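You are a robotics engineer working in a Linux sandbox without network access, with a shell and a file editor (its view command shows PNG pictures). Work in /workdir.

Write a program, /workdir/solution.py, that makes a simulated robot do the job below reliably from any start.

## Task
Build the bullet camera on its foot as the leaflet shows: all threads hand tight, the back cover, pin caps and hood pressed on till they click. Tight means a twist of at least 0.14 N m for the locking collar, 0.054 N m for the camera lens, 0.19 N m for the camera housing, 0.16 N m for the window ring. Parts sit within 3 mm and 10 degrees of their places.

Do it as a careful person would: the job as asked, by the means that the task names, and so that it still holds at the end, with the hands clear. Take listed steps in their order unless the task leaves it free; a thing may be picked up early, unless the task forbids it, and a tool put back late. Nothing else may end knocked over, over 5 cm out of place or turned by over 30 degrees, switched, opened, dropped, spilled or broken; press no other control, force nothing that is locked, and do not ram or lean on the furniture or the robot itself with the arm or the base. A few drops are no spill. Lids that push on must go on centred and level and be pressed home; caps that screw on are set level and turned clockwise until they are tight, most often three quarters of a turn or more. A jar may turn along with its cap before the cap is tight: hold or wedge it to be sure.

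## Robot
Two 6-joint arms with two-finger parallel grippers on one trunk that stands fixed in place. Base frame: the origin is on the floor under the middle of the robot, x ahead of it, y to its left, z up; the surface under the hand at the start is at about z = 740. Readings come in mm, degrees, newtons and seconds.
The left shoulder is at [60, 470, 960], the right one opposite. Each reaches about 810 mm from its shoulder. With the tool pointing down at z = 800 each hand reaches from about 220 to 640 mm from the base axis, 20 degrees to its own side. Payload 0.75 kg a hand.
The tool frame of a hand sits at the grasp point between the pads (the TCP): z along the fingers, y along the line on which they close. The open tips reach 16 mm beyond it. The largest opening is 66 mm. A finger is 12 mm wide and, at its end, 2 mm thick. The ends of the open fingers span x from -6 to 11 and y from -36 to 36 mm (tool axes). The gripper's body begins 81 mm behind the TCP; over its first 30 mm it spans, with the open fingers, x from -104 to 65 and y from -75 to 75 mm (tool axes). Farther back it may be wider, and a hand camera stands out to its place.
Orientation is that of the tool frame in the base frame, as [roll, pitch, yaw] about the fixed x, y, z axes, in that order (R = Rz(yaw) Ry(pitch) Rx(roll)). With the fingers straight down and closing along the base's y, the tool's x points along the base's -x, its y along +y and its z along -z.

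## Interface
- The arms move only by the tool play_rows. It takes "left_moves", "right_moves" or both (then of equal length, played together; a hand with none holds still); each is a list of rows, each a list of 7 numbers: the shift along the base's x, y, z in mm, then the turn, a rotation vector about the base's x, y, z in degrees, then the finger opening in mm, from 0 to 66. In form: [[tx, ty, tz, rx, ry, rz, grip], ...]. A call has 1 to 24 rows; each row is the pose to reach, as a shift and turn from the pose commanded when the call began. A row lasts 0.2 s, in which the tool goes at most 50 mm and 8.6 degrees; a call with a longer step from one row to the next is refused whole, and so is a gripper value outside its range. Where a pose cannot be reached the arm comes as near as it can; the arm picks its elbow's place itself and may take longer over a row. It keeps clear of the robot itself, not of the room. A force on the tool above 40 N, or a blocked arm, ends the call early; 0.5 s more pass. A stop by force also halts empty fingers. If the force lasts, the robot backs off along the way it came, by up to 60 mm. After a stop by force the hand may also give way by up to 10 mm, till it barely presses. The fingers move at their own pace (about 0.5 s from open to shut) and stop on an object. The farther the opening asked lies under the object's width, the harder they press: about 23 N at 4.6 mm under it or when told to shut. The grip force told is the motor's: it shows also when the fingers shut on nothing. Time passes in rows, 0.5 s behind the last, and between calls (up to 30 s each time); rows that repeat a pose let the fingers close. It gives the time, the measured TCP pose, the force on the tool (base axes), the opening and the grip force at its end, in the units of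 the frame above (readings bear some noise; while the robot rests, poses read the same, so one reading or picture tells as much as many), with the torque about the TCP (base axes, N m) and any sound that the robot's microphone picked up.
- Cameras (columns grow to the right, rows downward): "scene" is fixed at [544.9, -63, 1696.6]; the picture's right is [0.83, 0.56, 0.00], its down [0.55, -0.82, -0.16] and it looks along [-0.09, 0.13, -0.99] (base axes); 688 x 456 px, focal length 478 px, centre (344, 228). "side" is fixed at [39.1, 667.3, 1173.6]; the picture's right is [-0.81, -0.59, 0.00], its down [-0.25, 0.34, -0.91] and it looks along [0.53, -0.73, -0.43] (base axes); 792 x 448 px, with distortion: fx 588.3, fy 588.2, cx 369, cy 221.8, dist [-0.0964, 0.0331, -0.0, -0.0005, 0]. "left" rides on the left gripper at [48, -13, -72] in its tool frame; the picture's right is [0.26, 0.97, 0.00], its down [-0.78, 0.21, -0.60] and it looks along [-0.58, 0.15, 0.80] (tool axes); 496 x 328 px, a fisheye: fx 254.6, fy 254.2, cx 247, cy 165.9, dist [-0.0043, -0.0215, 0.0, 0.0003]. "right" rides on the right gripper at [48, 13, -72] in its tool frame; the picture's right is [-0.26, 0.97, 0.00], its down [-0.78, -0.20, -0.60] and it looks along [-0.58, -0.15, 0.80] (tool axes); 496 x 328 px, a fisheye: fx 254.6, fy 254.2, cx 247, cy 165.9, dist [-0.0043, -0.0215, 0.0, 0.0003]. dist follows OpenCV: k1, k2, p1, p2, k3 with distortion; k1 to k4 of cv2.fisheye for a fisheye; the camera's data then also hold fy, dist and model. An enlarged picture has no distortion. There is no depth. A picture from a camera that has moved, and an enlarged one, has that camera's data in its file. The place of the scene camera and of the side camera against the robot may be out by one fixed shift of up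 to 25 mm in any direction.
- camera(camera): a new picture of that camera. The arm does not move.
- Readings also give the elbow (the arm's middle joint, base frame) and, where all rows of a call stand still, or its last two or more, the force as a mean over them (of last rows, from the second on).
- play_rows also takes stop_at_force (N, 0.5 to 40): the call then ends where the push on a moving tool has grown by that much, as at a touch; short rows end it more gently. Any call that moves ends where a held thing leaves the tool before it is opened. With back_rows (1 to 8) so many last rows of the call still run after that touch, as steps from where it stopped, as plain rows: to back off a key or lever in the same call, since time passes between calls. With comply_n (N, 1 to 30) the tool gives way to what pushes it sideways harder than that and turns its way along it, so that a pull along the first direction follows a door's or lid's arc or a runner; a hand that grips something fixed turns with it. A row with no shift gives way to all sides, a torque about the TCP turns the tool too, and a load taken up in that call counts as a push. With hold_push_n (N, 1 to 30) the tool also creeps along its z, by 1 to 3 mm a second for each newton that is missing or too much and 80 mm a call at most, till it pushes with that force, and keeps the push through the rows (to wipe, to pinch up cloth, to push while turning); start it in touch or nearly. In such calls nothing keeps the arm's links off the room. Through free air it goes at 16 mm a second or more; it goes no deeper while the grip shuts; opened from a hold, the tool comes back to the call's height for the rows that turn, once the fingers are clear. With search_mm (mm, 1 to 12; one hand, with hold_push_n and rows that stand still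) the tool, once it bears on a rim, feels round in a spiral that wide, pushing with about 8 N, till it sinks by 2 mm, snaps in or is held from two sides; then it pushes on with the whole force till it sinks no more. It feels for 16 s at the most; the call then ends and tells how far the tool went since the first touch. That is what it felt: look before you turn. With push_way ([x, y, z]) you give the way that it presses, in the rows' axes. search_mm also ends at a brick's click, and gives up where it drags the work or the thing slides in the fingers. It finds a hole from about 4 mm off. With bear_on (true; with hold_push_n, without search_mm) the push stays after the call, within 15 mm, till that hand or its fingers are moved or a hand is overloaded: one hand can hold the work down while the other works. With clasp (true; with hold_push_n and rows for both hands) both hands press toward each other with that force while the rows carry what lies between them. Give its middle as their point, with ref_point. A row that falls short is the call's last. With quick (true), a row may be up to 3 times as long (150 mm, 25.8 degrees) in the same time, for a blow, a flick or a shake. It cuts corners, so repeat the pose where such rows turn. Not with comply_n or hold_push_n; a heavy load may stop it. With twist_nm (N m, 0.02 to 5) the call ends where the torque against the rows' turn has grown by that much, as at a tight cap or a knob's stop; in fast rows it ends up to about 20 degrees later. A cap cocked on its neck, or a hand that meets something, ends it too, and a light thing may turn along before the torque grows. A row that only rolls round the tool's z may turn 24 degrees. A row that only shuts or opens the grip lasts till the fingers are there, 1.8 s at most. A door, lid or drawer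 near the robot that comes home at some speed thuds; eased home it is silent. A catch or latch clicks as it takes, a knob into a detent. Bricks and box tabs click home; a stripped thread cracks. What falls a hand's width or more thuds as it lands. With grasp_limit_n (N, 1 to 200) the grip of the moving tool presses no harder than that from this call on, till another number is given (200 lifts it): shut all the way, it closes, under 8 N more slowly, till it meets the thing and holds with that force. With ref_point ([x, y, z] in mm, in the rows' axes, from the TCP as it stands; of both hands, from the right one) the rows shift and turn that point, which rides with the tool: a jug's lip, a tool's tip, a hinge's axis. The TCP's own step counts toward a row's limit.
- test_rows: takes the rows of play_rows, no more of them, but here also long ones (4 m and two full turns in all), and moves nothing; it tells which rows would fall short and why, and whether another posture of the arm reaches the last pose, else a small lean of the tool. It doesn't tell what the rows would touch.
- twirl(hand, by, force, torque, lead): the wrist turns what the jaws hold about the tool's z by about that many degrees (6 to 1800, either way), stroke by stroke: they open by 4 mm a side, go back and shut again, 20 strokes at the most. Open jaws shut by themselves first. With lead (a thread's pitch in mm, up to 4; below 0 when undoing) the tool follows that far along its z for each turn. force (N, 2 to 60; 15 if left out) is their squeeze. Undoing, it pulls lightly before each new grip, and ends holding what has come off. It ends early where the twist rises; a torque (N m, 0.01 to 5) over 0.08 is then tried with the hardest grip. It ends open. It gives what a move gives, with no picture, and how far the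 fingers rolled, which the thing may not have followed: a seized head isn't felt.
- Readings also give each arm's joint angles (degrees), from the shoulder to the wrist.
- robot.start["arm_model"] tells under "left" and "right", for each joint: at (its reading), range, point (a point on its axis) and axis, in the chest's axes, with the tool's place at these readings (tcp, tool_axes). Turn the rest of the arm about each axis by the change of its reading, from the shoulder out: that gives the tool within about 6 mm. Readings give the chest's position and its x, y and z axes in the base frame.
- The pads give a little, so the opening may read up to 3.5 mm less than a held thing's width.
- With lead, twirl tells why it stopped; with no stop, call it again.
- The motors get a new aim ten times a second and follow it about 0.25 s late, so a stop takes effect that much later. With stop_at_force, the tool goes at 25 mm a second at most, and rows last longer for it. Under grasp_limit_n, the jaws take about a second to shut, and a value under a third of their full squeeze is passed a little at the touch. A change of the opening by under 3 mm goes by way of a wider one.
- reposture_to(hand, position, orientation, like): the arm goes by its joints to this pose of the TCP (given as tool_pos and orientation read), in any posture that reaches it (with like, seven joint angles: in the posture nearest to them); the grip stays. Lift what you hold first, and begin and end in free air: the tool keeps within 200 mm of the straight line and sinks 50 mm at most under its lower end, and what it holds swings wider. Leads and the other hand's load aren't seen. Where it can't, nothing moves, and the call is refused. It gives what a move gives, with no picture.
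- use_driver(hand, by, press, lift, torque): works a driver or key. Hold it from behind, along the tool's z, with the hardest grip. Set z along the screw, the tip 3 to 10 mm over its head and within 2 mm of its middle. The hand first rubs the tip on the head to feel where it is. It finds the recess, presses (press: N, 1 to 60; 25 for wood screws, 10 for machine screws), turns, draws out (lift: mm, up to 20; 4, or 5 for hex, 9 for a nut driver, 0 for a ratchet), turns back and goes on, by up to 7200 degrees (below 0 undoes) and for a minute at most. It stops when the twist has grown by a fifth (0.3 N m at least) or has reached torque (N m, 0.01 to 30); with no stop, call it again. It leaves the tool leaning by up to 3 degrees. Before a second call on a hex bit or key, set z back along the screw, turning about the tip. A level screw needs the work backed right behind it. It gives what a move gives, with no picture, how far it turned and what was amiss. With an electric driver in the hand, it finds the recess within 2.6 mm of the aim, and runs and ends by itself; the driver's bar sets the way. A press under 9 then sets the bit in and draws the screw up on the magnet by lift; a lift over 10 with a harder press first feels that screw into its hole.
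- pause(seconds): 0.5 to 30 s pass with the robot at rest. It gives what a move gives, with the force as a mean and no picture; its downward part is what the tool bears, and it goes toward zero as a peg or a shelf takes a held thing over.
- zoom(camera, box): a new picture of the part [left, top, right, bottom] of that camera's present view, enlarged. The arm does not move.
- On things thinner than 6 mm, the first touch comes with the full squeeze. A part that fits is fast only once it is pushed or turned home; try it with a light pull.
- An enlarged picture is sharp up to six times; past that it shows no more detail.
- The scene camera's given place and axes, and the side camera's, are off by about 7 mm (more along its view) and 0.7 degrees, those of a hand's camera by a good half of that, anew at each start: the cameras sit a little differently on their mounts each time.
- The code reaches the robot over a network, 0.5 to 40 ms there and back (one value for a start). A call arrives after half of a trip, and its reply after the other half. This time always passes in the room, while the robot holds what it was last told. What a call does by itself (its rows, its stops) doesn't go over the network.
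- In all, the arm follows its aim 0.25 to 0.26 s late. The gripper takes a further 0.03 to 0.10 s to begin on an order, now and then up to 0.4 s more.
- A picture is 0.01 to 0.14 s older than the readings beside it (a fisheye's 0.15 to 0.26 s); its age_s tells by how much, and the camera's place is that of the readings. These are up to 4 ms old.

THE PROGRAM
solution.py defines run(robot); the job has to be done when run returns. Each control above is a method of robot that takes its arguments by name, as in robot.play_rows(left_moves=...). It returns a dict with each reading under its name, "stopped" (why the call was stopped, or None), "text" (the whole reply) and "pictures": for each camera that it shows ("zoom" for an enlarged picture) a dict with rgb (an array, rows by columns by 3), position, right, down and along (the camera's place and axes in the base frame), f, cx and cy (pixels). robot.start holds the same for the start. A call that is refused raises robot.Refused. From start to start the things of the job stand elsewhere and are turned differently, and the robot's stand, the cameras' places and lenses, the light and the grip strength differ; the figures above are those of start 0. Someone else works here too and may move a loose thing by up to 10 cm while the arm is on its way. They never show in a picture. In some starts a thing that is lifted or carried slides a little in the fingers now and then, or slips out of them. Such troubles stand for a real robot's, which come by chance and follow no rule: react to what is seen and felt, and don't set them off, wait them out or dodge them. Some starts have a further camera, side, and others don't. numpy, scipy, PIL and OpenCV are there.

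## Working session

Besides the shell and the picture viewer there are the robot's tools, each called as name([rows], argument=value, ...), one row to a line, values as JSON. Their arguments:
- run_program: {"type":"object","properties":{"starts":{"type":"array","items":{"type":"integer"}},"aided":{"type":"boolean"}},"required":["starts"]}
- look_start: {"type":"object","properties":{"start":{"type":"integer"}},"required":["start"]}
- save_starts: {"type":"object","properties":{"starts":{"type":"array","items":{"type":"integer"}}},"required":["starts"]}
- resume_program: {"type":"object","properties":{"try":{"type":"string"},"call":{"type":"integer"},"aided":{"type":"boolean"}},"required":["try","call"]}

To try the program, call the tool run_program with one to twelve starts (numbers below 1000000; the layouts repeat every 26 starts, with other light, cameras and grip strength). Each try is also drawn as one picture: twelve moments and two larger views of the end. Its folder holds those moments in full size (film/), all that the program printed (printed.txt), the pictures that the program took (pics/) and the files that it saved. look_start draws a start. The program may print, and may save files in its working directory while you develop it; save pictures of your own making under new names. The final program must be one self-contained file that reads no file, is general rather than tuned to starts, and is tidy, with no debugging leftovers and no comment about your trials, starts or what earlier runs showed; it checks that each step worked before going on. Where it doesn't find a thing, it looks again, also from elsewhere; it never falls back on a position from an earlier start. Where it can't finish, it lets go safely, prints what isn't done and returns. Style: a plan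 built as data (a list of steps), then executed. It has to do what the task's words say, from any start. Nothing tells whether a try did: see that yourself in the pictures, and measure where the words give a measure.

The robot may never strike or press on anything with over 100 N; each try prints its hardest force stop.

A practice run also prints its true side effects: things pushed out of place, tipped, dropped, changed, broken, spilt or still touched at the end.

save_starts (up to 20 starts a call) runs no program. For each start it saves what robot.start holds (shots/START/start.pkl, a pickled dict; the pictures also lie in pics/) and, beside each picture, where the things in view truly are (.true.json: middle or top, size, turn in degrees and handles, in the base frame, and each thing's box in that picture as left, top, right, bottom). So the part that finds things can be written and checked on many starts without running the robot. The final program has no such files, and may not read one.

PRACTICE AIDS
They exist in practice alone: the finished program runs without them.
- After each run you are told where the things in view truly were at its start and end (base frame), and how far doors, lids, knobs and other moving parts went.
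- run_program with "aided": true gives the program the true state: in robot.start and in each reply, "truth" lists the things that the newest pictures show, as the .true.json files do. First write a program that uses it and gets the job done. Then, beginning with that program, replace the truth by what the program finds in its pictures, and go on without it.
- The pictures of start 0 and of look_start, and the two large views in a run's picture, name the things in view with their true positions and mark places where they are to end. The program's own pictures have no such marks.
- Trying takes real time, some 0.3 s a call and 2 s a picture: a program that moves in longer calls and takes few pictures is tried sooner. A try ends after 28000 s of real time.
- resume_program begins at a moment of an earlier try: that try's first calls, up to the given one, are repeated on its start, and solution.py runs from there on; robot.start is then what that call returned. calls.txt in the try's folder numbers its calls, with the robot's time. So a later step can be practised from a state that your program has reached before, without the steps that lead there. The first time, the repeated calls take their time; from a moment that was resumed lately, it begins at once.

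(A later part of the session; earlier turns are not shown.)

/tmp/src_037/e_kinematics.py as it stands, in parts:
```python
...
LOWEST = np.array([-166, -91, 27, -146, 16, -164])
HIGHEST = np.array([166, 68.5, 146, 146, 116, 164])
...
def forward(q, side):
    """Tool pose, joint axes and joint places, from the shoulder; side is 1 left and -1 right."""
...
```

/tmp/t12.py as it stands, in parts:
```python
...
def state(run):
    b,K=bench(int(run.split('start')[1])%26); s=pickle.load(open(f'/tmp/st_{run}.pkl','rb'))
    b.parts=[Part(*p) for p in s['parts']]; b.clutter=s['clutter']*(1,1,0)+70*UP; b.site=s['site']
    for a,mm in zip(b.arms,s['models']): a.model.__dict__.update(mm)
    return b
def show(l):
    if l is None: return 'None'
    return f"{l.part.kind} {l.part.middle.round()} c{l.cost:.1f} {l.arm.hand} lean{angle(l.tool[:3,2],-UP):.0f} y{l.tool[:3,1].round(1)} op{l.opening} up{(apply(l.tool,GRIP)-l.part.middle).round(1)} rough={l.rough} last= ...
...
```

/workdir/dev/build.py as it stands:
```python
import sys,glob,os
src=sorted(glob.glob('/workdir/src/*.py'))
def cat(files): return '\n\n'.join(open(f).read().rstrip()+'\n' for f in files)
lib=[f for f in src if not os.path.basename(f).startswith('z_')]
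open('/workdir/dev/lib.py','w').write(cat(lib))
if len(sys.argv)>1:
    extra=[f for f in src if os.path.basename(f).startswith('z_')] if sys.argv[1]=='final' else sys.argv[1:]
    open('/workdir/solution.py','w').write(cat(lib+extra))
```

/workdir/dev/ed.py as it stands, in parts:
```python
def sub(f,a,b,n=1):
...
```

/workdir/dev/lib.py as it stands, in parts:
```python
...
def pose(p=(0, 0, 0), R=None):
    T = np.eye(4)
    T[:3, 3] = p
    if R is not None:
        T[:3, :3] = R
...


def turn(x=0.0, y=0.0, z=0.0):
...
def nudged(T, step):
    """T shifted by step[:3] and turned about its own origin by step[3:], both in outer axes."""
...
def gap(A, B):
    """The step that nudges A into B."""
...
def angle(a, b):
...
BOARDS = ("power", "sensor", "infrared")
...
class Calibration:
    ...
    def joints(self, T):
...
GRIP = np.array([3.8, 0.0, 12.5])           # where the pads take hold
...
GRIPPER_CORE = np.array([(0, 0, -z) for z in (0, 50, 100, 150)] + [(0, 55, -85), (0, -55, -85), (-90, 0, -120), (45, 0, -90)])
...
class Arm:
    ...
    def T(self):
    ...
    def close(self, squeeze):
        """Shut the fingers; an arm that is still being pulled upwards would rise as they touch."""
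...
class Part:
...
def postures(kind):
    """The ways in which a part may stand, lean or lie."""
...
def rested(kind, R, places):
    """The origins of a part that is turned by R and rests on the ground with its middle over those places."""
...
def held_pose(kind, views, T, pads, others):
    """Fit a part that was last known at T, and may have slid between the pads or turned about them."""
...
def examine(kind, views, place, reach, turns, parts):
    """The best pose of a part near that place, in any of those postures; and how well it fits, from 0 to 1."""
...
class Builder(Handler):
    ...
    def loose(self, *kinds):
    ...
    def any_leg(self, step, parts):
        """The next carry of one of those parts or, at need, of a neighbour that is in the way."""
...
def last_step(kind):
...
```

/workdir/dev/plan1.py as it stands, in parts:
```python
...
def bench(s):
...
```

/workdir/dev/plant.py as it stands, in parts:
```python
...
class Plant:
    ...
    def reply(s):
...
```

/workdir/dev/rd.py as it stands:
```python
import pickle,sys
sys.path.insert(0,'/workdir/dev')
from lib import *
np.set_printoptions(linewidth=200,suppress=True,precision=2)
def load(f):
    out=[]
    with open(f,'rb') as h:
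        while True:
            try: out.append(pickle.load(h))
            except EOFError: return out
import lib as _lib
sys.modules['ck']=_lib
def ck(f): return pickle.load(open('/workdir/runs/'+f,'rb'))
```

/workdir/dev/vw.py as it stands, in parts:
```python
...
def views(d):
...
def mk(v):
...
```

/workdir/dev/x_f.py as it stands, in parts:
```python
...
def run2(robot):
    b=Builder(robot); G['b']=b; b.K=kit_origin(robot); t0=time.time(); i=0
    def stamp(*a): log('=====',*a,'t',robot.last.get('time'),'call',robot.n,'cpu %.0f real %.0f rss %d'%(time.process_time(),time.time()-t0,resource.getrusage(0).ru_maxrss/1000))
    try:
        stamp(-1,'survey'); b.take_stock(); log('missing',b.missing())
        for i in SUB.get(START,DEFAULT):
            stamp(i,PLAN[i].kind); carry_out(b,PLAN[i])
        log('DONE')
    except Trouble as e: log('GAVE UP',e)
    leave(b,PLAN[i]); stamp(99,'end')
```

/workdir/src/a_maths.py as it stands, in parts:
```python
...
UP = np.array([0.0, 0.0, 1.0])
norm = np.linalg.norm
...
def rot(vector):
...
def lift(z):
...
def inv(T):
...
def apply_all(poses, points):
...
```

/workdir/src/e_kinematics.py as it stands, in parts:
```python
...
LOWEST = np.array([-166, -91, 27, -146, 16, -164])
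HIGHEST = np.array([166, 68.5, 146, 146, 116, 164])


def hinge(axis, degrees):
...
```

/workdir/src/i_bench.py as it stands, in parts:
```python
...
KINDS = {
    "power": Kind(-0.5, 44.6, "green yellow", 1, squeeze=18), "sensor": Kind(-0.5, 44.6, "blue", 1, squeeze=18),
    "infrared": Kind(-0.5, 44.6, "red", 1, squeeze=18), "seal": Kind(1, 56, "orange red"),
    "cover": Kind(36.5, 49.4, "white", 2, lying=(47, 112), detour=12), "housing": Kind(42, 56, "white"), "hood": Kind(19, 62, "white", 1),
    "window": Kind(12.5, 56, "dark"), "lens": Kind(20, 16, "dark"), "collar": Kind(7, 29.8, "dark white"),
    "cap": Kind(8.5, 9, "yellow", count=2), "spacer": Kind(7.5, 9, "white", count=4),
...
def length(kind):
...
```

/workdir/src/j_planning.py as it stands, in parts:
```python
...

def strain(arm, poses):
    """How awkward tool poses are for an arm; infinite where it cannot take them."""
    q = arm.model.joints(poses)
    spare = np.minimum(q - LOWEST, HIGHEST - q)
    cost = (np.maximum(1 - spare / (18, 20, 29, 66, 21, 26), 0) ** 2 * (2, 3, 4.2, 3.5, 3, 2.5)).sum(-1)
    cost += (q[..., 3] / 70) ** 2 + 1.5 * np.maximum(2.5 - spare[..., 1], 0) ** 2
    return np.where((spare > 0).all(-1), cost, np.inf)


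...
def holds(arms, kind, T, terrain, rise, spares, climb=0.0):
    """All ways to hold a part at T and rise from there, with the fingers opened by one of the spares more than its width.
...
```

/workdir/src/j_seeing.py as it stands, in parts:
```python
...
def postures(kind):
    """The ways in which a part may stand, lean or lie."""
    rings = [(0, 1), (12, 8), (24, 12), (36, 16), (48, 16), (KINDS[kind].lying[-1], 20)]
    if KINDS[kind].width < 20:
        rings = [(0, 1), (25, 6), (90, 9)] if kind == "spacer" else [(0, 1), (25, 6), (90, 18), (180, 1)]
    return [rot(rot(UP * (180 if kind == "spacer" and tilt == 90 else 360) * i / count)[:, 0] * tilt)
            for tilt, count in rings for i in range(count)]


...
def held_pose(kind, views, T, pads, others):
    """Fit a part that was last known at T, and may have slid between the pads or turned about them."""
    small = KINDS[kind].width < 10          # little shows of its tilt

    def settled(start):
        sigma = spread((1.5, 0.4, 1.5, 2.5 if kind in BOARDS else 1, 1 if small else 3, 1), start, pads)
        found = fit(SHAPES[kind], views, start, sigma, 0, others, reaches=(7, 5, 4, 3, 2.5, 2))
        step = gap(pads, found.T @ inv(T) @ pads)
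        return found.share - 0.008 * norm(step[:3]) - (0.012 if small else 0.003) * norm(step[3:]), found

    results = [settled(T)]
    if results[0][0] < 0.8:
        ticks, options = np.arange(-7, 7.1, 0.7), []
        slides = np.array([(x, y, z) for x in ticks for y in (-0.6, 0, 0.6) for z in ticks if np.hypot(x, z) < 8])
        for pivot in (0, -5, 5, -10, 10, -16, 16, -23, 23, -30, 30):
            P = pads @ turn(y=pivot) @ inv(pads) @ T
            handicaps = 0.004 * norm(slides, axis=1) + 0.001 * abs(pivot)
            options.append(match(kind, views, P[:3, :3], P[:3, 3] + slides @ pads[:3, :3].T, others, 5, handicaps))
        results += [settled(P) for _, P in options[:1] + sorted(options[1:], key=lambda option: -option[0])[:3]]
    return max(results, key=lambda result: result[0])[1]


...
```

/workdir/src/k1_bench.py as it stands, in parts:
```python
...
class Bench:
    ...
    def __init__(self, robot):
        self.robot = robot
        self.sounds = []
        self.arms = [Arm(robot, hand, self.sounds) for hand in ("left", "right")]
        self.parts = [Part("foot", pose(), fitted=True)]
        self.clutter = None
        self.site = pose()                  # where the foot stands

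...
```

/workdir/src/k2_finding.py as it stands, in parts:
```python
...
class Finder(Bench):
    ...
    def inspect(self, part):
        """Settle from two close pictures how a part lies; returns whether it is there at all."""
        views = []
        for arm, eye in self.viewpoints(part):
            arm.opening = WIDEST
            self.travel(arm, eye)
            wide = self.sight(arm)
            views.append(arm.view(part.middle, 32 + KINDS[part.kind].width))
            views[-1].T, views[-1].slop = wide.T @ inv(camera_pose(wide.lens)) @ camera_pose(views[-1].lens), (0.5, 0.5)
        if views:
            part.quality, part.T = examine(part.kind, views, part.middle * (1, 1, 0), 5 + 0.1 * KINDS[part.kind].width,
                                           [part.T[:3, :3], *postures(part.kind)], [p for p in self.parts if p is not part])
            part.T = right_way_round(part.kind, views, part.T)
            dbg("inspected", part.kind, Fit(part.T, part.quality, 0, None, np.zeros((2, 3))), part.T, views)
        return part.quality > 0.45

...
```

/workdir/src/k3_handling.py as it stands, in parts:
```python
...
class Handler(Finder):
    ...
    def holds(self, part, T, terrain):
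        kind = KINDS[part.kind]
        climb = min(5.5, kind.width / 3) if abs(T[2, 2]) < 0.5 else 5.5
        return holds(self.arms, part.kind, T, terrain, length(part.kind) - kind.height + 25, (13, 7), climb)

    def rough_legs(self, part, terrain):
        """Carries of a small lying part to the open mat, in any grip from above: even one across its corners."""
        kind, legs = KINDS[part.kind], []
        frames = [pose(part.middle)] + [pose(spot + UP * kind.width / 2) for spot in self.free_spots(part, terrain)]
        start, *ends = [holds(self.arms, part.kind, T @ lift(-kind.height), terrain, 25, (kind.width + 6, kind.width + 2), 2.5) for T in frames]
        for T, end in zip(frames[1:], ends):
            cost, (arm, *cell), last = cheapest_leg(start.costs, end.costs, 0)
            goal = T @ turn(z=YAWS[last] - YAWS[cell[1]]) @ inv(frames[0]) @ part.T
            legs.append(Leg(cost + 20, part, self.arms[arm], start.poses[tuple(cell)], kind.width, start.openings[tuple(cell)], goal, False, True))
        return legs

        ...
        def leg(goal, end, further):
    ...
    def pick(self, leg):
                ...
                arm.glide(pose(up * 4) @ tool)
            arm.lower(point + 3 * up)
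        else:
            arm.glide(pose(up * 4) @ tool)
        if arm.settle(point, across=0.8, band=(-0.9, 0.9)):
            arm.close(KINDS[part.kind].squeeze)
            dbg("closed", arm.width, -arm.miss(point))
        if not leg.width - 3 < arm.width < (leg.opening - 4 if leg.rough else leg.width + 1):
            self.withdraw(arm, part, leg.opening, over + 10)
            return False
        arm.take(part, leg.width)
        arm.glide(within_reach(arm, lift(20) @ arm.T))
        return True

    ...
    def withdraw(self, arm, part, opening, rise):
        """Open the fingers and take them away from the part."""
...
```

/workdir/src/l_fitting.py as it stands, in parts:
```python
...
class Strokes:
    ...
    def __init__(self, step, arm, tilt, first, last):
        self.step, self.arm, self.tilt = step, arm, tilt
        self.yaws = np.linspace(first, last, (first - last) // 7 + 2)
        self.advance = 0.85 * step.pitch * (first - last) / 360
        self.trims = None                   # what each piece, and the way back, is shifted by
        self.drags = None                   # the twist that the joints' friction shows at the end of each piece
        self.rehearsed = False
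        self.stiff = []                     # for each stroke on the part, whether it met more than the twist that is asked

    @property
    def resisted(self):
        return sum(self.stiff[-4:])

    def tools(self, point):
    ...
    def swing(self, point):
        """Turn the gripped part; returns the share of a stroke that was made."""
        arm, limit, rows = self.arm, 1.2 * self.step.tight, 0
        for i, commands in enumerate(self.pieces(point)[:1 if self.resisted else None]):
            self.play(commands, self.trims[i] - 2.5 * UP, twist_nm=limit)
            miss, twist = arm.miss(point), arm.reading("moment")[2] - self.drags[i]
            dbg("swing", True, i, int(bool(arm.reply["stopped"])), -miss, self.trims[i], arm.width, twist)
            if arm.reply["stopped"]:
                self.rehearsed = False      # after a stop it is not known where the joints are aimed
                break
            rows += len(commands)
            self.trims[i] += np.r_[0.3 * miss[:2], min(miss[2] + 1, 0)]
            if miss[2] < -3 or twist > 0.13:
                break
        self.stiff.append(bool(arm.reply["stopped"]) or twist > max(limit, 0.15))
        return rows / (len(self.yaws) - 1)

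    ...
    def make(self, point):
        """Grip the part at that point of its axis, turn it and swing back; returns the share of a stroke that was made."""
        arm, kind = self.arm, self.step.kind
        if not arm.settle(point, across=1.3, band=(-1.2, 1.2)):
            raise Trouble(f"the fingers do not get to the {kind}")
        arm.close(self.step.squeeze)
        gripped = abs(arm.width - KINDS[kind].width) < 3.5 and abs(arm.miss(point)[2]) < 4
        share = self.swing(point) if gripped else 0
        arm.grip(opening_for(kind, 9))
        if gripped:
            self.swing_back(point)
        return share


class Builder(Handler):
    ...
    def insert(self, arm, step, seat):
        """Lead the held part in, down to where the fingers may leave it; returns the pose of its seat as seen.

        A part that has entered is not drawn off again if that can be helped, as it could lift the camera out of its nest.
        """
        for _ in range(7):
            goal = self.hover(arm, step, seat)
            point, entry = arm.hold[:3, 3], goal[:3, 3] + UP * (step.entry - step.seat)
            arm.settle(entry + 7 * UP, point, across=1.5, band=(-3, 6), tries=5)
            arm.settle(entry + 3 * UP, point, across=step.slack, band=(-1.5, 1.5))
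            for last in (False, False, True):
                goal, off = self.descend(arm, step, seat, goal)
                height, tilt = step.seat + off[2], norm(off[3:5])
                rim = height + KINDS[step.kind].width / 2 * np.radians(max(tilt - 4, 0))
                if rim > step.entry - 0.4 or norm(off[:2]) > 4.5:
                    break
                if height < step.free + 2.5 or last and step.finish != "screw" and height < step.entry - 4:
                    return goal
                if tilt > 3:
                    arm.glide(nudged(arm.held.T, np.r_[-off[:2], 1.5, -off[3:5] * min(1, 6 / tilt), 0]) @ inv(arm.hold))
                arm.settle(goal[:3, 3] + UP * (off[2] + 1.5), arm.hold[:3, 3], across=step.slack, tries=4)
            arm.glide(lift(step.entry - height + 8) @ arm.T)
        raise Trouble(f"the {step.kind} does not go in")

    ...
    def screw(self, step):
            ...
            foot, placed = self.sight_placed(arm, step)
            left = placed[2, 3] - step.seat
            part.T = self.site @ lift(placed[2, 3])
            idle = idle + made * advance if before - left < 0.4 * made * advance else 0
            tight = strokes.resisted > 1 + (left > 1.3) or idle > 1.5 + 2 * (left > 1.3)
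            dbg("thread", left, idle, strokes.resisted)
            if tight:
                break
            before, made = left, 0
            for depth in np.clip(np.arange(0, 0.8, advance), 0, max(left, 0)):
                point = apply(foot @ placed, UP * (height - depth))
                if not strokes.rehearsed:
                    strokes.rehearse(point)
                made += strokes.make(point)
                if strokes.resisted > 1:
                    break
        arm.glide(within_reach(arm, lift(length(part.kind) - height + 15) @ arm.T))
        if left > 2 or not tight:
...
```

```bash
cd /workdir; cp -r src /tmp/src_038
python - <<'E'
import sys; sys.path.insert(0,'dev')
from ed import *
# robot's frame
sub('src/j_planning.py','''def strain(arm, poses):
    """How awkward tool poses are for an arm; infinite where it cannot take them."""
    q = arm.model.joints(poses)
    spare = np.minimum(q - LOWEST, HIGHEST - q)
''','''def strain(arm, poses):
    """How awkward tool poses are for an arm; infinite where it cannot take them."""
    q = arm.model.joints(poses)
    spare = np.minimum(q - LOWEST, HIGHEST - q)
    clear = (apply_all(forward(q, arm.side)[0], GRIPPER_CORE)[..., ::2] > TRUNK).any(-1).all(-1)
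''')
sub('src/j_planning.py','return np.where((spare > 0).all(-1), cost, np.inf)','return np.where((spare > 0).all(-1) & clear, cost, np.inf)')
sub('src/e_kinematics.py','''HIGHEST = np.array([166, 68.5, 146, 146, 116, 164])
''','''HIGHEST = np.array([166, 68.5, 146, 146, 116, 164])
TRUNK = np.array([155, -90])                # the gripper has to keep ahead of this x or over this z, from the shoulder
''')
# failed grasps
sub('src/k1_bench.py','''        self.robot = robot
        self.sounds = []
''','''        self.sounds = []
        self.failures = []                  # the arms and tool poses with which a part could not be gripped
''')
sub('src/k3_handling.py','''        return holds(self.arms, part.kind, T, terrain, length(part.kind) - kind.height + 25, (13, 7), climb)
''','''        return self.wary(holds(self.arms, part.kind, T, terrain, length(part.kind) - kind.height + 25, (13, 7), climb))

    def wary(self, table):
        """Make the grasps dearer that are like one that has failed."""
        for arm, tool in self.failures:
            steps = inv(tool) @ table.poses
            alike = (norm(steps[..., :3, 3], axis=-1) < 15) & (np.trace(steps, axis1=-2, axis2=-1) > 3.85)
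            table.costs[self.arms.index(arm)] += 3 * alike
        return table
''')
sub('src/k3_handling.py','''        start, *ends = [holds(self.arms, part.kind, T @ lift(-kind.height), terrain, 25, (kind.width + 6, kind.width + 2), 2.5) for T in frames]
''','''        spares = kind.width + 6, kind.width + 2
        start, *ends = [self.wary(holds(self.arms, part.kind, T @ lift(-kind.height), terrain, 25, spares, 2.5)) for T in frames]
''')
sub('src/k3_handling.py','''            self.withdraw(arm, part, leg.opening, over + 10)
''','''            self.failures.append((arm, tool))
            self.withdraw(arm, part, leg.opening, over + 10)
''')
# cover posture
sub('src/i_bench.py','lying=(47, 112)','lying=(47, 118)')
sub('src/j_seeing.py','''    return [rot(rot(UP * (180 if kind == "spacer" and tilt == 90 else 360) * i / count)[:, 0] * tilt)
            for tilt, count in rings for i in range(count)]''','''    return [rot(UP * (180 if kind == "spacer" and tilt == 90 else 360) * i / count) @ rot((0, tilt, 0))
            for tilt, count in rings for i in range(count)]''')
sub('src/k2_finding.py','5 + 0.1 * KINDS[part.kind].width,','3 + 0.3 * KINDS[part.kind].width,')
# lateral limit
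sub('src/l_fitting.py','norm(off[:2]) > 4.5','norm(off[:2]) > 3.2')
# squeeze
sub('src/l_fitting.py','''        self.rehearsed = False
        self.stiff = [] ''','''        self.rehearsed = False
        self.squeeze = step.squeeze
        self.stiff = [] ''')
sub('src/l_fitting.py','arm.close(self.step.squeeze)','arm.close(self.squeeze)')
sub('src/l_fitting.py','''            before, made = left, 0
''','''            if idle and left < 1.3 and not strokes.resisted:
                strokes.squeeze = min(1.2 * strokes.squeeze, step.hardest)
            before, made = left, 0
''')
E
grep -n "def gap" -A8 src/a_maths.py; cat src/a_maths.py | sed -n 1,90p; sed -n 1,108p src/c_parts.py
```

```text
72:def gap(A, B):
73-    """The step that nudges A into B."""
74-    return np.r_[B[:3, 3] - A[:3, 3], rotvec(B[:3, :3] @ A[:3, :3].T)]
75-
76-
77-def swing(a, b):
78-    """The shortest turn that takes direction a to direction b."""
79-    axis = np.cross(a, b)
80-    if norm(axis) < 1e-9:
"""Build the bullet camera on its foot, in the order of the leaflet.

Lengths are in mm, angles in degrees, poses are 4 x 4 matrices.
"""
import contextlib
import functools
import itertools
import re
from dataclasses import dataclass

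import cv2
import numpy as np
from scipy.spatial import ConvexHull
from scipy.spatial.distance import cdist
from scipy.spatial.transform import Rotation

cv2.setNumThreads(1)


# ---------------------------------------------------------------- poses

UP = np.array([0.0, 0.0, 1.0])
norm = np.linalg.norm


def unit(v):
    v = np.asarray(v, float)
    return v / (norm(v, axis=-1, keepdims=True) + 1e-12)


def rot(vector):
    return cv2.Rodrigues(np.radians(np.asarray(vector, float)))[0]


def rotvec(R):
    return np.degrees(Rotation.from_matrix(R[:3, :3]).as_rotvec())


def pose(p=(0, 0, 0), R=None):
    T = np.eye(4)
    T[:3, 3] = p
    if R is not None:
        T[:3, :3] = R
    return T


def turn(x=0.0, y=0.0, z=0.0):
    return pose(R=rot([x, y, z]))


def lift(z):
    return pose((0, 0, z))


def inv(T):
    return pose(-T[:3, :3].T @ T[:3, 3], T[:3, :3].T)


def apply(T, points):
    return np.asarray(points, float) @ T[:3, :3].T + T[:3, 3]


def apply_all(poses, points):
    return points @ np.swapaxes(poses[..., :3, :3], -1, -2) + poses[..., None, :3, 3]


def nudged(T, step):
    """T shifted by step[:3] and turned about its own origin by step[3:], both in outer axes."""
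    return pose(T[:3, 3] + step[:3], rot(step[3:]) @ T[:3, :3])


def gap(A, B):
    """The step that nudges A into B."""
    return np.r_[B[:3, 3] - A[:3, 3], rotvec(B[:3, :3] @ A[:3, :3].T)]


def swing(a, b):
    """The shortest turn that takes direction a to direction b."""
    axis = np.cross(a, b)
    if norm(axis) < 1e-9:
        axis = np.cross(a, [0.6, 0.8, 0.0]) + np.cross(a, [0.0, 0.0, 0.1])
    return rot(unit(axis) * angle(a, b))


def angle(a, b):
    return float(np.degrees(np.arccos(np.clip(unit(a) @ unit(b), -1, 1))))


def yaw_of(T):
    return float(np.degrees(np.arctan2(T[1, 0] - T[0, 1], T[0, 0] + T[1, 1])))
# ---------------------------------------------------------------- the kit
# A part's frame has z along its axis, from its lowest face up. The kit's frame lies on the mat
# under the foot, with x towards the leaflet.

CREASE, HIDDEN = "crease", "hidden"
PINS = ((0, -17), (0, 17))
MAT = (-210, 110), (-300, 300)
TABLE = -10.0
SEAM = 20.2                                 # where a thin line runs round the housing


def tube(r, z0, z1, bore=0.0, mark=()):
    return [(bore, z0), (r, z0), (r, z1, *mark), (bore, z1, *mark)]


def foot_shape():
    s = Shape().box((-28, 28), (-28, 28), (0, 7), edges=False)
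    s.lathe([(0, 7), (12, 7), (12, 29.7), (9.9, 30, HIDDEN), (9.9, 40.5, HIDDEN), (9.4, 42, CREASE), (0, 42)])
    corners = [(4.3, 6.3, 42), (-4.3, 6.3, 42), (-4.3, -6.3, 42), (4.3, -6.3, 42)]
    for i, at in enumerate(itertools.product((-20, 20), repeat=2)):
        s.circle(2.25, 7.2, at).line(corners[i - 1], corners[i])
    return s


def cover_shape():
    s = Shape().box((-4, 4), (-6, 6), (0, 25))
    s.lathe([(0, 25), (27.8, 25), (27.8, 25.3, HIDDEN), (28, 25.4), (28, 30, CREASE), (24.7, 30, HIDDEN), (24.7, 39), (23, 41), (0, 41)])
    for at in PINS:
        s.lathe([(0, 41), (1.5, 41), (1.5, 73.5), (0.5, 76), (0, 76)], at)
    return s


def board_shape():
    s = Shape().lathe(tube(22.3, 0, 1.6))
    for at in PINS:
        s.circle(1.95, 1.6, at)
    return s


def power_shape():
    s = board_shape().box((-9, 9), (-7, 7), (1.6, 10.1))
    for x in (-5.7, 5.7):
        s.line((x, -7, 10.3), (x, 7, 10.3))
    return s


def infrared_shape():
    s = board_shape().lathe([(9, 1.6), (12, 1.6, CREASE), (12, 8.6, CREASE), (9, 8.6, CREASE)])
    for a in np.radians([middle + off for middle in (0, 180) for off in (-50, -25, 0, 25, 50)]):
        s.lathe([(*corner, HIDDEN) for corner in tube(2.5, 1.6, 7)], (17 * np.cos(a), 17 * np.sin(a)))
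    return s


def hood_shape():
    s = Shape().lathe([(28.7, 0), (31.25, 0), (31.25, 28.5), (25.65, 28.5, CREASE), (25.65, 26.3), (28.7, 26.3, HIDDEN)])
    arc = np.radians(np.linspace(-84, 84, 9))
    rim = np.c_[np.cos(arc), np.sin(arc), 0 * arc]
    top = 32.8, 40.3, 44.3, 46.6, 47.2, 46.6, 44.3, 40.3, 32.8
    for i in range(8):
        s.block([r * rim[j] + UP * z for r in (28.9, 31.2) for j in (i, i + 1) for z in (28.5, top[j] - 0.1)])
        for r, side in ((31.4, 1), (28.7, -1)):
            s.line(*(r * rim[j] + UP * top[j] for j in (i, i + 1)), (side * unit(rim[i] + rim[i + 1]), UP))
    return s


def kit_shape():
    s = Shape(2.5).box(*MAT, (TABLE, 0), edges=False)
    corners = [(MAT[0][i], MAT[1][j], 0) for i, j in ((0, 0), (1, 0), (1, 1), (0, 1))]
    for i in range(4):
        s.line(corners[i - 1], corners[i])
    for (x, y), (a, b), height in NESTS:
        s.box((x - a, x + a), (y - b, y + b), (0, height))
    for y in (223, 247):
        s.box((14, 76), (y - 3, y + 3), (0, 8))
    return s


def stands_shape():
    s = Shape()
    for kind in BOARDS:
        s.lathe(tube(20, 0, 8), STANDS[kind][:2])
    return s


HOLES = Shape(0.5).circle(1.95, 1.6, PINS[0]).circle(1.95, 1.6, PINS[1])
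BOARDS = ("power", "sensor", "infrared")
STANDS = {"seal": (45, 231, 8), "power": (-45, 235, 8), "sensor": (-135, 235, 8), "infrared": (-135, 155, 8)}
NESTS = (((0, 0), (36.5, 36.5), 7.2), ((20, 125), (10.2, 12.2), 14.0), ((-75, -85), (12.2, 12.2), 5.2))

SHAPES = {
    "kit": kit_shape(),
    "stands": stands_shape(),
    "foot": foot_shape(),
    "collar": Shape().lathe([(10.3, 0), (14.9, 0), (14.9, 12, CREASE), (10.3, 12, CREASE)]),
    "cover": cover_shape(),
    "seal": Shape().lathe(tube(28, 0, 4, 25.2)),
    "power": power_shape(),
    "sensor": board_shape().lathe([(6.3, 1.6), (9, 1.6, CREASE), (9, 9.6, CREASE), (7.1, 10, CREASE)]),
    "infrared": infrared_shape(),
    "spacer": Shape(0.8).lathe([(1.95, 0), (4.65, 0), (4.65, 10.7, CREASE), (2.6, 11, HIDDEN), (1.95, 10.3, CREASE)]),
    "cap": Shape(0.8).lathe([(0, 0), (4.45, 0), (4.45, 11.1, CREASE), (3.6, 12), (0, 12)]).ring(4.45, 8.5)
    .circle(1.95, 0, faces=((0, -1), (0, -1))),
    "lens": Shape(1).lathe([(0, 0), (5.9, 0), (5.9, 6, HIDDEN), (8, 6), (8, 25), (7, 26), (0, 26)]).ring(8.1, 13.2, 14.4),
    "housing": Shape(2).lathe([(25, 0), (28, 0), (28, 53.4, CREASE), (27.4, 54), (26, 54, HIDDEN), (25, 53, CREASE)]),
    "window": Shape().lathe([(0, 0), (24.5, 0), (24.5, 7, HIDDEN), (28, 7), (28, 15.5, CREASE), (27.5, 16),
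                             (21.2, 16, CREASE), (21.2, 14, CREASE), (0, 14)]),
    "hood": hood_shape(),
}
```

```bash
cd /workdir; python - <<'E'
import sys; sys.path.insert(0,'dev')
from ed import *
f='src/l_fitting.py'
sub(f,'''        self.stiff = []                     # for each stroke on the part, whether it met more than the twist that is asked
''','''        self.twists = []                    # what each stroke on the part met at its end
''')
sub(f,'''        return sum(self.stiff[-4:])
''','''        """How many of the last strokes met more than the twist that is asked, and more than friction can feign."""
        return sum(twist > max(1.2 * self.step.tight, 0.15) for twist in self.twists[-4:])
''')
sub(f,'arm, limit, rows = self.arm, 1.2 * self.step.tight, 0','arm, rows = self.arm, 0')
sub(f,'twist_nm=limit)','twist_nm=1.2 * self.step.tight)')
sub(f,'''self.stiff.append(bool(arm.reply["stopped"]) or twist > max(limit, 0.15))''','''self.twists.append(np.inf if arm.reply["stopped"] else twist)''')
sub(f,'''            if idle and left < 1.3 and not strokes.resisted:
                strokes.squeeze = min(1.2 * strokes.squeeze, step.hardest)
''','''            if idle and left < 1.3 and max(strokes.twists[-3:], default=0) < 1.5 * step.tight:
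                strokes.squeeze = min(1.2 * strokes.squeeze, 1.5 * step.squeeze)
''')
sub('src/j_seeing.py','''        for pivot in (0, -5, 5, -10, 10, -16, 16, -23, 23, -30, 30):
            P = pads @ turn(y=pivot) @ inv(pads) @ T
            handicaps = 0.004 * norm(slides, axis=1) + 0.001 * abs(pivot)
''','''        pivots = [a * pads[:3, 1] for a in (0, -5, 5, -10, 10, -16, 16, -23, 23, -30, 30)]
        pivots += [a * np.cross(pads[:3, 1], T[:3, 2]) for a in (-5, 5, -10, 10) if kind in BOARDS]
        for pivot in pivots:
            P = nudged(pads, np.r_[0, 0, 0, pivot]) @ inv(pads) @ T
            handicaps = 0.004 * norm(slides, axis=1) + 0.001 * norm(pivot)
''')
E
python dev/build.py dev/exp.py dev/x_f.py; cat dev/replay.py dev/vw.py; grep -n "b.robot\|\.robot" dev/exp.py dev/x_f.py | head -20
```

```text
"""replay.py RUNDIR [cur] : run that try's solution (or the present one) on its recorded replies, in /tmp/rp_startN"""
import sys,os,pickle,glob,cv2,shutil
class End(BaseException): pass
class Replay:
    class Refused(Exception): pass
    def __init__(s,d,hook=None):
        s.d=d; s.calls=[]; s.i=0; s.hook=hook
        with open(d+'/calls.pkl','rb') as h:
            while True:
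                try: s.calls.append(pickle.load(h))
                except EOFError: break
        s.files=[f for f in sorted(glob.glob(d+'/pics/*.png'),key=lambda f:int(os.path.basename(f).split('_')[0])) if '/000_' not in f]
        s.start=s.fill(0,pickle.load(open(d+'/start.pkl','rb')))
    def fill(s,n,r):
        r=dict(r); r['pictures']={c:dict(p) for c,p in r['pictures'].items()}
        for c,p in r['pictures'].items():
            f=s.files.pop(0) if n else f'{s.d}/pics/000_{c}.png'; assert c in f,(n,c,f); p['rgb']=cv2.imread(f)[...,::-1].copy()
        return r
    def __getattr__(s,name):
        def call(**kw):
            if s.i>=len(s.calls): raise End('end of record')
            n,nm,k,r=s.calls[s.i]; s.i+=1
            if nm!=name: raise End(f'call {n}: {name} instead of {nm}')
            if s.hook: s.hook(n)
            return s.fill(n,r)
        return call
def module(d,cur=False):
    import types
    w='/tmp/rp_start'+d.split('start')[-1]; shutil.rmtree(w,True); os.makedirs(w); os.chdir(w)
    f='/workdir/solution.py' if cur else d+'/solution.py'; m=types.ModuleType('sol'); sys.modules['sol']=m
    exec(compile(open(f).read(),f,'exec'),m.__dict__); return m
if __name__=='__main__':
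    d='/workdir/runs/'+sys.argv[1]; m=module(d,len(sys.argv)>2)
    try: m.run(Replay(d))
    except End as e: print(e)
import sys; sys.path.insert(0,'/workdir/dev')
from rd import *
import lib
lib.dbg=lambda *a:None
def views(d):
    out={}
    for n,name,lens,T,q,w,screens,parts in load(f'/workdir/runs/{d}/views.pkl'):
        out[n]=(name,lens,T,q,w,screens,parts)
    return out
def mk(v):
    name,lens,T,q,w,screens,parts=v
    pic=dict(lens,rgb=cv2.imdecode(lens['rgb'],1)); V=View(pic,T,[(gripper_shape(round(w),0.6),screens[0])] if screens else []); V.q=q
    return V,[Part(*p) for p in parts]
dev/exp.py:33:    L=[(norm(T[:3,3]-near),'%.0f %.0f %.1f y%.0f t%d'%(*T[:3,3],yaw_of(T),t)) for n,T,t in truth_of({'truth':b.robot.truths},b.K) if n==kind]
dev/exp.py:43:        l=a[0]; G_=inv(l.part.T)@l.tool; log('plan',l.part.kind,l.part.middle.round(),'tilt %.0f'%angle(l.part.T[:3,2],UP),'cost %.1f'%l.cost,l.arm.hand,'lean %.0f grasp %.0f'%(angle(l.tool[:3,2],-UP),angle(G_[:3,2],-UP)*np.sign(-G_[2,0])),'w',l.width,l.opening,'LAST' if l.last else 'to %s t%.0f'%(l.goal[:3,3].round(),angle(l.goal[:3,2],UP)),'t',b.robot.last.get('time'))
dev/exp.py:71:    _ck(); r=b.robot; b.calls=r.n; b.robot=None
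dev/exp.py:72:    for a in b.arms: a.robot=None
dev/exp.py:73:    pickle.dump(b,open(f'ck_{tag}.pkl','wb')); b.robot=r
dev/exp.py:74:    for a in b.arms: a.robot=r
dev/exp.py:77:    _ck(); b=pickle.load(open('/workdir/runs/'+f,'rb')); b.robot=robot; robot.n=getattr(b,'calls',0); G['b']=b
dev/exp.py:78:    for a in b.arms: a.robot=robot
```

```bash
cd /workdir; sed -i 's/b=Builder(robot); G/b=Builder(robot); b.robot=robot; G/' dev/x_f.py; python dev/build.py dev/exp.py dev/x_f.py; cat > /tmp/t20.py <<'E'
import sys; sys.path.insert(0,'/workdir/dev')
from vw import *
np.set_printoptions(linewidth=200,suppress=True,precision=1)
V=views('038_start1')
for n in (78,80,82,84,86):
    (a,parts),(b,_)=mk(V[n]),mk(V[n+1])
    b.screens+=a.screens; a.slop=b.slop=0.03,1.2
    part=[p for p in parts if p.kind=='sensor'][0]; others=[(p.shape,p.T) for p in parts if p is not part and norm(p.middle-part.middle)<110]
    tool=V[n][5][0]
    f=held_pose('sensor',[a,b],part.T,tool@pose(GRIP),others); print(n,f.share,gap(part.T,f.T),f.T[:3,3],angle(f.T[:3,2],UP))
E
python /tmp/t20.py; (timeout 280 python dev/replay.py 038_start13 cur; grep -E 'found|inspected' /tmp/rp_start13/log.txt | grep cover)
```

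```text
78 0.824 [ 0.2  0.4  2.4 -0.7 -9.4  0.2] [ -2.9   0.  110.1] 8.378623222438788
80 0.5128939828080229 [ 0.5 -0.   1.7 -4.3 -9.1  0.9] [  4.5   1.3 116.5] 10.885308361703638
82 0.7016129032258065 [ 0.2 -0.5 -0.3 -0.9 -8.5  0.4] [  0.4  -1.  112.9] 8.304904368884317
84 0.8292682926829268 [ 0.4 -0.1 -0.1  0.6 -7.3  0.9] [  2.3  -1.  102.9] 7.442916046036214
86 0.8292682926829268 [ 0.4 -0.1 -0.2  0.5 -5.4  0.7] [  1.5   0.9 107.3] 4.9412914277748206
call 114: camera instead of play_rows
found cover q0.41 [ -21. -116.   38.] t0 y114 TRUE -72 -39 -16.0 y117 t119
inspected v1 cover 0.00/0 [0. 0. 0. 0. 0. 0.] at [-45.1 -86.9   3.9] tilt 48.0 TRUE -72 -39 -16.0 y117 t119
```

```bash
cd /workdir; cat > /tmp/t21.py <<'E'
import sys,time; sys.path.insert(0,'/workdir/dev')
from vw import *
np.set_printoptions(linewidth=200,suppress=True,precision=1)
V=views('038_start13')
for n in (11,13,34):
    (a,parts),(b,_)=mk(V[n]),mk(V[n+1]); a.slop=b.slop=0.5,0.5
    part=[p for p in parts if p.kind=='cover'][0]
    for place in ([(-81,-25,0),(-72,-39,0),(-60,-25,0)] if n<30 else [(-67,23,0),(-55,13,0)]):
        t=time.time(); q,T=examine('cover',[a,b],np.array(place,float),3+0.3*49.4,postures('cover'),[p for p in parts if p is not part]); print(n,place,q,Part('cover',T).middle,angle(T[:3,2],UP),time.time()-t)
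E
python /tmp/t21.py
```

```text
11 (-81, -25, 0) 0.5588709677419355 [-73.2 -38.2  22.8] 118.54892882127994 1.3668737411499023
11 (-72, -39, 0) 0.5528225806451612 [-73.2 -38.2  22.7] 118.62035601569261 1.095099687576294
11 (-60, -25, 0) 0.5548387096774193 [-73.2 -38.2  22.8] 118.58390874205121 1.2274830341339111
13 (-81, -25, 0) 0.5366141732283464 [-73.  -38.1  22.6] 118.67751609838524 1.3588058948516846
13 (-72, -39, 0) 0.54251968503937 [-73.  -38.1  22.6] 118.70484951172587 0.8520078659057617
13 (-60, -25, 0) 0.5180473372781065 [-73.1 -38.   22.6] 118.78841685382051 1.0904109477996826
34 (-67, 23, 0) 0.695393634840871 [-66.8  23.1  29.2] 46.526385698976775 1.4359707832336426
34 (-55, 13, 0) 0.6866666666666666 [-66.9  23.   29.1] 47.54130511555845 1.1964585781097412
```

```bash
cd /workdir; cat dev/plan1.py; cat /tmp/t12.py | head -30; cat dev/rpsave.py; ls /tmp/st_*
```

```text
import sys,glob,json,time,types; sys.path.insert(0,"/workdir/dev")
from sv import *
import lib
lib.dbg=lambda *a: None
def truth(s):
    out=[]
    for f in glob.glob(f'/workdir/shots/{s}/**/*.true.json',recursive=True):
        d=json.load(open(f)); d=d if isinstance(d,list) else d.get('things',d)
        for t in d:
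            if not any(u['name']==t['name'] and norm(np.subtract(u['centre'],t['centre']))<3 for u in out): out.append(t)
    return out
def bench(s):
    st=pickle.load(open(f'/workdir/shots/{s}/start.pkl','rb')); b=Builder(types.SimpleNamespace(start=st)); tr=truth(s)
    for n,at in (('sensor board',(395,255,763)),('power board',(485,255,763))):
        c=[t for t in tr if t['name']==n]
        if c: K=np.array(c[0]['centre'])-at+[530,20,750.]; break
    for a in b.arms: a.model=Calibration(a.side,pose(-K)@a.shoulder,a.mount0); a.q=a.park
    b.parts+=[Part(k,pose(at)) for k,at in STANDS.items()]
    rng=np.random.default_rng(s)
    for t in tr:
        k=NAME.get(t['name'])
        if k and k not in STANDS:
            c=np.array(t['centre'])-K; R=rot(UP*(t['yaw']+90))
            if t['tilt']>4:
                if t['tilt']>80 or k=='cover': ax=rot(UP*rng.uniform(0,360))[:,0]
                else:
                    d=[c[0]+210,110-c[0],c[1]+300,300-c[1]]; o=np.array([(-1,0,0),(1,0,0),(0,-1,0),(0,1,0)])[np.argmin(d)]; ax=np.cross(UP,o)
                R=rot(ax*t['tilt'])@R
            b.parts.append(Part(k,pose(rested(k,R,c[None]*(1,1,0))[0],R)))
    return b,K
if __name__=='__main__':
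  for s in [int(a) for a in sys.argv[1:]] or range(26):
    b,K=bench(s); out=[]; t0=time.time()
    def desc(leg):
        part=leg.part; G=inv(part.T)@leg.tool; rel=angle(G[:3,2],-UP)*np.sign(-G[2,0])
        return f"{leg.arm.hand[0]}{leg.cost:.0f}(t{angle(part.T[:3,2],UP):.0f}g{rel:.0f}{'E' if leg.width!=KINDS[part.kind].width else ''}{'T' if leg.opening-leg.width<8 and leg.width<50 else ''})"
    for _ in range(10):
        leg=b.next_clearing()
        if leg is None: break
        out.append('<'+leg.part.kind+desc(leg)+'>'); leg.part.T=leg.goal
    for step in PLAN:
        seat=pose((*step.at,step.seat)); parts=b.loose(step.kind)
        if not parts: b.parts.append(Part(step.kind,seat,True)); continue
        txt=''
        for _ in range(5):
            leg=b.next_leg(step,parts); part=leg.part
            if not np.isfinite(leg.cost):
                leg=b.make_way(parts)
                if leg is None: txt+="INF"; break
                txt+="way "+leg.part.kind
            txt+=desc(leg); leg.part.T=leg.goal
            if leg.last: break
        part.T=seat@turn(z=0); part.fitted=True
        if _ or leg.cost>10 or 'g-' in txt: out.append(step.kind+':'+txt)
        if step.finish=='screw':
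            b.placed=part; y=b.stroke_plan(step).yaws
            if y[0]-y[-1]<65: out.append(f'[{step.kind} {y[0]-y[-1]:.0f}]')
    print(s,(K-(530,20,750))[:2],'%.0fs'%(time.time()-t0),' '.join(out),flush=True)
import sys; sys.path.insert(0,'/workdir/dev')
from plan1 import *
def state(run):
    b,K=bench(int(run.split('start')[1])%26); s=pickle.load(open(f'/tmp/st_{run}.pkl','rb'))
    b.parts=[Part(*p) for p in s['parts']]; b.clutter=s['clutter']*(1,1,0)+70*UP; b.site=s['site']
    for a,mm in zip(b.arms,s['models']): a.model.__dict__.update(mm)
    return b
def show(l):
    if l is None: return 'None'
    return f"{l.part.kind} {l.part.middle.round()} c{l.cost:.1f} {l.arm.hand} lean{angle(l.tool[:3,2],-UP):.0f} y{l.tool[:3,1].round(1)} op{l.opening} up{(apply(l.tool,GRIP)-l.part.middle).round(1)} rough={l.rough} last={l.last} to {l.goal[:3,3].round()} q{l.arm.model.joints(l.tool).round()}"
if __name__=='__main__':
  for s in sys.argv[1:]:
    b=state(f'037_start{s}')
    for p in b.loose():
        if p.T[2,2]<0.5 and KINDS[p.kind].width<20:
            print(s,p.T[:3,2].round(2),'clutter',norm(b.clutter[:,:2]-p.middle[:2],axis=1).min().round(),show(b.next_leg(last_step(p.kind),[p])))
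            print('   rough',[show(l) for l in b.rough_legs(p,b.terrain(p))][:1])
    print('  clearing',show(b.next_clearing()))
"""rpsave.py RUN STEP: replay a run till that step begins, and save the state in /tmp/st_RUN.pkl"""
import sys,re; sys.path.insert(0,'/workdir/dev')
import replay,pickle,numpy as np
d='/workdir/runs/'+sys.argv[1]; N=int([l for l in open(d+'/log.txt') if l.startswith(f'===== {sys.argv[2]} ')][0].split('call')[1].split()[0]); m=replay.module(d)
def hook(n):
    if n==N+1:
        b=m.G['b']
        pickle.dump(dict(parts=[(p.kind,p.T,p.fitted) for p in b.parts],clutter=b.clutter,site=b.site,models=[dict(a.model.__dict__) for a in b.arms]),open(f'/tmp/st_{sys.argv[1]}.pkl','wb'))
        raise replay.End('saved')
try: m.run(replay.Replay(d,hook))
except replay.End as e: print(e)
/tmp/st_037_start1.pkl
/tmp/st_037_start18.pkl
/tmp/st_037_start4.pkl
/tmp/st_037_start6.pkl
```

```bash
cd /workdir; cat > /tmp/t22.py <<'E'
import sys; sys.path.insert(0,'/tmp')
from t12 import *
np.set_printoptions(linewidth=200,suppress=True,precision=1)
def chain(b,p,n=5):
    for _ in range(n):
        try: l=b.any_leg(last_step(p.kind),[p])
        except Trouble as e: print('   ',e); return
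        print('   ',show(l),'tilt %.0f->%.0f'%(angle(l.part.T[:3,2],UP),angle(l.goal[:3,2],UP))); l.part.T=l.goal
        if l.last: return
b=state('037_start4'); print('start 4')
for p in b.loose('cap'): chain(b,p)
for s,c in ((13,(-73,-38,0)),(13,(-120,-150,0))):
  for yaw in range(0,360,45):
    b,K=bench(s); b.clutter=np.array([[300.,600,70]]); p=b.loose('cover')[0]; R=rot(UP*yaw)@rot((0,118,0)); p.T=pose(rested('cover',R,np.array([c],float))[0],R); print('cover',c,yaw); chain(b,p)
E
time python /tmp/t22.py
```

```text
start 4
    cap [  98. -294.    6.] c6.1 right lean15 y[-0.2  1.  -0. ] op22.0 up[-0.   0.   2.5] rough=False last=False to [-162.  -49.    0.] q[24. 56. 56. -2. 50. 19.] tilt 0->0
    cap [-162.  -49.    6.] c0.4 left lean15 y[0.9 0.5 0. ] op22.0 up[0.  0.  2.5] rough=False last=True to [ 0. 17. 94.] q[56. 43. 82.  1. 39. -6.] tilt 0->0
    cap [-219.  190.   -6.] c25.2 left lean13 y[ 0.2 -1.   0.2] op22.0 up[-2.5 -0.4  2.5] rough=False last=False to [-166.  -54.    4.] q[  33.   22.  128.   25.   31. -161.] tilt 92->90
    cap [-162.  -49.    4.] c11.2 left lean40 y[-0.7  0.7 -0.1] op22.0 up[1.8 1.8 3. ] rough=False last=True to [ 0. 17. 94.] q[41. 54. 71. 46. 63. 58.] tilt 90->0
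cover (-73, -38, 0) 0
    cover [-73. -38.  22.] c27.1 left lean30 y[-0.2  0.9 -0.3] op62.0 up[-1.3  0.   0.7] rough=False last=False to [-182.  -40.    5.] q[34. 60. 50. 30. 79. 31.] tilt 118->47
    cover [-162.  -60.   31.] c2.2 left lean15 y[ 0.8  0.6 -0.2] op62.0 up[-0.8  0.8 -1. ] rough=False last=True to [ 0.  0. 26.] q[ 49.  54.  57.  10.  82. -10.] tilt 47->0
cover (-73, -38, 0) 45
    cover [-73. -38.  22.] c22.7 left lean28 y[-0.7  0.7  0. ] op62.0 up[-0.9 -0.9  0.7] rough=False last=False to [-190.  -60.    3.] q[34. 58. 53. 28. 76. 70.] tilt 118->47
    cover [-162.  -60.   29.] c1.2 left lean18 y[ 0.1  1.  -0.1] op62.0 up[-1.1  0.  -1. ] rough=False last=True to [ 0.  0. 26.] q[46. 51. 64. 17. 74. 33.] tilt 47->0
cover (-73, -38, 0) 90
    cover [-73. -38.  22.] c22.1 left lean28 y[-1.  0.  0.] op62.0 up[ 0.  -1.3  0.7] rough=False last=False to [-190.  -60.    3.] q[ 36.  43.  83.  35.  42. 102.] tilt 118->47
    cover [-162.  -60.   29.] c1.2 left lean18 y[ 0.1  1.  -0.1] op62.0 up[-1.1  0.  -1. ] rough=False last=True to [ 0.  0. 26.] q[46. 51. 64. 17. 74. 33.] tilt 47->0
cover (-73, -38, 0) 135
    cover [-73. -38.  22.] c23.5 left lean34 y[-0.8 -0.6  0.3] op62.0 up[ 0.9 -0.9  0.7] rough=False last=False to [-150.  -12.    3.] q[ 35.  41.  91.  48.  34. 128.] tilt 118->47
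    cover [-122.  -12.   29.] c1.1 left lean17 y[0. 1. 0.] op62.0 up[-1.1  0.  -1. ] rough=False last=True to [ 0.  0. 26.] q[41. 52. 61. 11. 80. 38.] tilt 47->0
cover (-73, -38, 0) 180
    cover [-73. -38.  22.] c22.0 left lean33 y[-0. -1.  0.] op62.0 up[1.3 0.  0.7] rough=False last=False to [-190.  -60.    3.] q[ 54.  43.  87. -45.  39. -93.] tilt 118->47
    cover [-162.  -60.   29.] c1.2 left lean18 y[ 0.1  1.  -0.1] op62.0 up[-1.1  0.  -1. ] rough=False last=True to [ 0.  0. 26.] q[46. 51. 64. 17. 74. 33.] tilt 47->0
cover (-73, -38, 0) 225
    cover [-73. -38.  22.] c22.2 left lean30 y[ 0.6 -0.8  0.2] op62.0 up[0.9 0.9 0.7] rough=False last=False to [-190.  -60.    3.] q[ 55.  50.  70. -35.  59. -64.] tilt 118->47
    cover [-162.  -60.   29.] c1.2 left lean18 y[ 0.1  1.  -0.1] op62.0 up[-1.1  0.  -1. ] rough=False last=True to [ 0.  0. 26.] q[46. 51. 64. 17. 74. 33.] tilt 47->0
cover (-73, -38, 0) 270
    cover [-73. -38.  22.] c22.8 right lean39 y[ 1.  -0.1  0.2] op62.0 up[0.  1.3 0.7] rough=False last=False to [-190.  -60.    3.] q[ 49.  58.  58.  31.  31. 119.] tilt 118->47
    cover [-162.  -60.   29.] c1.2 left lean18 y[ 0.1  1.  -0.1] op62.0 up[-1.1  0.  -1. ] rough=False last=True to [ 0.  0. 26.] q[46. 51. 64. 17. 74. 33.] tilt 47->0
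cover (-73, -38, 0) 315
    cover [-73. -38.  22.] c25.6 right lean40 y[0.8 0.4 0.4] op62.0 up[-0.9  0.9  0.7] rough=False last=False to [-182.  -80.    5.] q[47. 61. 53. 38. 39. 75.] tilt 118->47
    cover [-162.  -60.   31.] c1.4 left lean24 y[-0.6  0.8 -0.2] op62.0 up[-0.8 -0.8 -1. ] rough=False last=True to [ 0.  0. 26.] q[44. 41. 85. 29. 52. 58.] tilt 47->0
cover (-120, -150, 0) 0
    cover [-120. -150.   22.] c24.8 right lean20 y[0.1 1.  0.2] op62.0 up[-1.3  0.   0.7] rough=False last=False to [-190.  -60.    3.] q[44. 61. 45. 20. 81. 43.] tilt 118->47
    cover [-162.  -60.   29.] c1.2 left lean18 y[ 0.1  1.  -0.1] op62.0 up[-1.1  0.  -1. ] rough=False last=True to [ 0.  0. 26.] q[46. 51. 64. 17. 74. 33.] tilt 47->0
cover (-120, -150, 0) 45
    cover [-120. -150.   22.] c24.2 left lean30 y[-0.8  0.6 -0.2] op62.0 up[-0.9 -0.9  0.7] rough=False last=False to [-190.  -60.    3.] q[46. 58. 54. 32. 61. 79.] tilt 118->47
    cover [-162.  -60.   29.] c1.2 left lean18 y[ 0.1  1.  -0.1] op62.0 up[-1.1  0.  -1. ] rough=False last=True to [ 0.  0. 26.] q[46. 51. 64. 17. 74. 33.] tilt 47->0
cover (-120, -150, 0) 90
    cover [-120. -150.   22.] c24.9 left lean43 y[-0.9  0.2  0.3] op62.0 up[ 0.  -1.3  3.1] rough=False last=False to [-150.  -12.    3.] q[ 42.  61.  54.  47.  64. 107.] tilt 118->47
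    cover [-122.  -12.   29.] c1.1 left lean17 y[0. 1. 0.] op62.0 up[-1.1  0.  -1. ] rough=False last=True to [ 0.  0. 26.] q[41. 52. 61. 11. 80. 38.] tilt 47->0
cover (-120, -150, 0) 135
    cover [-120. -150.   22.] c24.4 left lean40 y[-0.8 -0.4  0.4] op62.0 up[ 0.9 -0.9  0.7] rough=False last=False to [-182.  -80.    5.] q[ 45.  50.  75.  52.  39. 135.] tilt 118->47
    cover [-162.  -60.   31.] c1.4 left lean24 y[-0.6  0.8 -0.2] op62.0 up[-0.8 -0.8 -1. ] rough=False last=True to [ 0.  0. 26.] q[44. 41. 85. 29. 52. 58.] tilt 47->0
cover (-120, -150, 0) 180
    cover [-120. -150.   22.] c22.2 left lean30 y[-0.1 -1.   0.2] op62.0 up[1.3 0.  0.7] rough=False last=False to [-190.  -60.    3.] q[  62.   50.   71.  -30.   40. -101.] tilt 118->47
    cover [-162.  -60.   29.] c1.2 left lean18 y[ 0.1  1.  -0.1] op62.0 up[-1.1  0.  -1. ] rough=False last=True to [ 0.  0. 26.] q[46. 51. 64. 17. 74. 33.] tilt 47->0
cover (-120, -150, 0) 225
    cover [-120. -150.   22.] c23.5 right lean25 y[ 0.6 -0.8  0.2] op62.0 up[0.9 0.9 0.7] rough=False last=False to [-190.  -60.    3.] q[  57.   42.   85.  -25.   35. -147.] tilt 118->47
    cover [-162.  -60.   29.] c1.2 left lean18 y[ 0.1  1.  -0.1] op62.0 up[-1.1  0.  -1. ] rough=False last=True to [ 0.  0. 26.] q[46. 51. 64. 17. 74. 33.] tilt 47->0
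cover (-120, -150, 0) 270
    cover [-120. -150.   22.] c29.9 right lean25 y[ 1.   0.1 -0.2] op62.0 up[0.  1.3 6.2] rough=False last=False to [-182.  -40.    5.] q[ 43.  48.  71.  29.  56. 115.] tilt 118->47
    cover [-162.  -60.   31.] c2.2 left lean15 y[ 0.8  0.6 -0.2] op62.0 up[-0.8  0.8 -1. ] rough=False last=True to [ 0.  0. 26.] q[ 49.  54.  57.  10.  82. -10.] tilt 47->0
cover (-120, -150, 0) 315
    cover [-120. -150.   22.] c37.3 right lean48 y[0.7 0.7 0. ] op56.0 up[-0.9  0.9  6.2] rough=False last=False to [-190.  -60.    3.] q[35. 63. 52. 48. 80. 65.] tilt 118->47
    cover [-162.  -60.   29.] c1.2 left lean18 y[ 0.1  1.  -0.1] op62.0 up[-1.1  0.  -1. ] rough=False last=True to [ 0.  0. 26.] q[46. 51. 64. 17. 74. 33.] tilt 47->0
real	1m43.557s
user	1m37.970s
sys	0m4.399s
```

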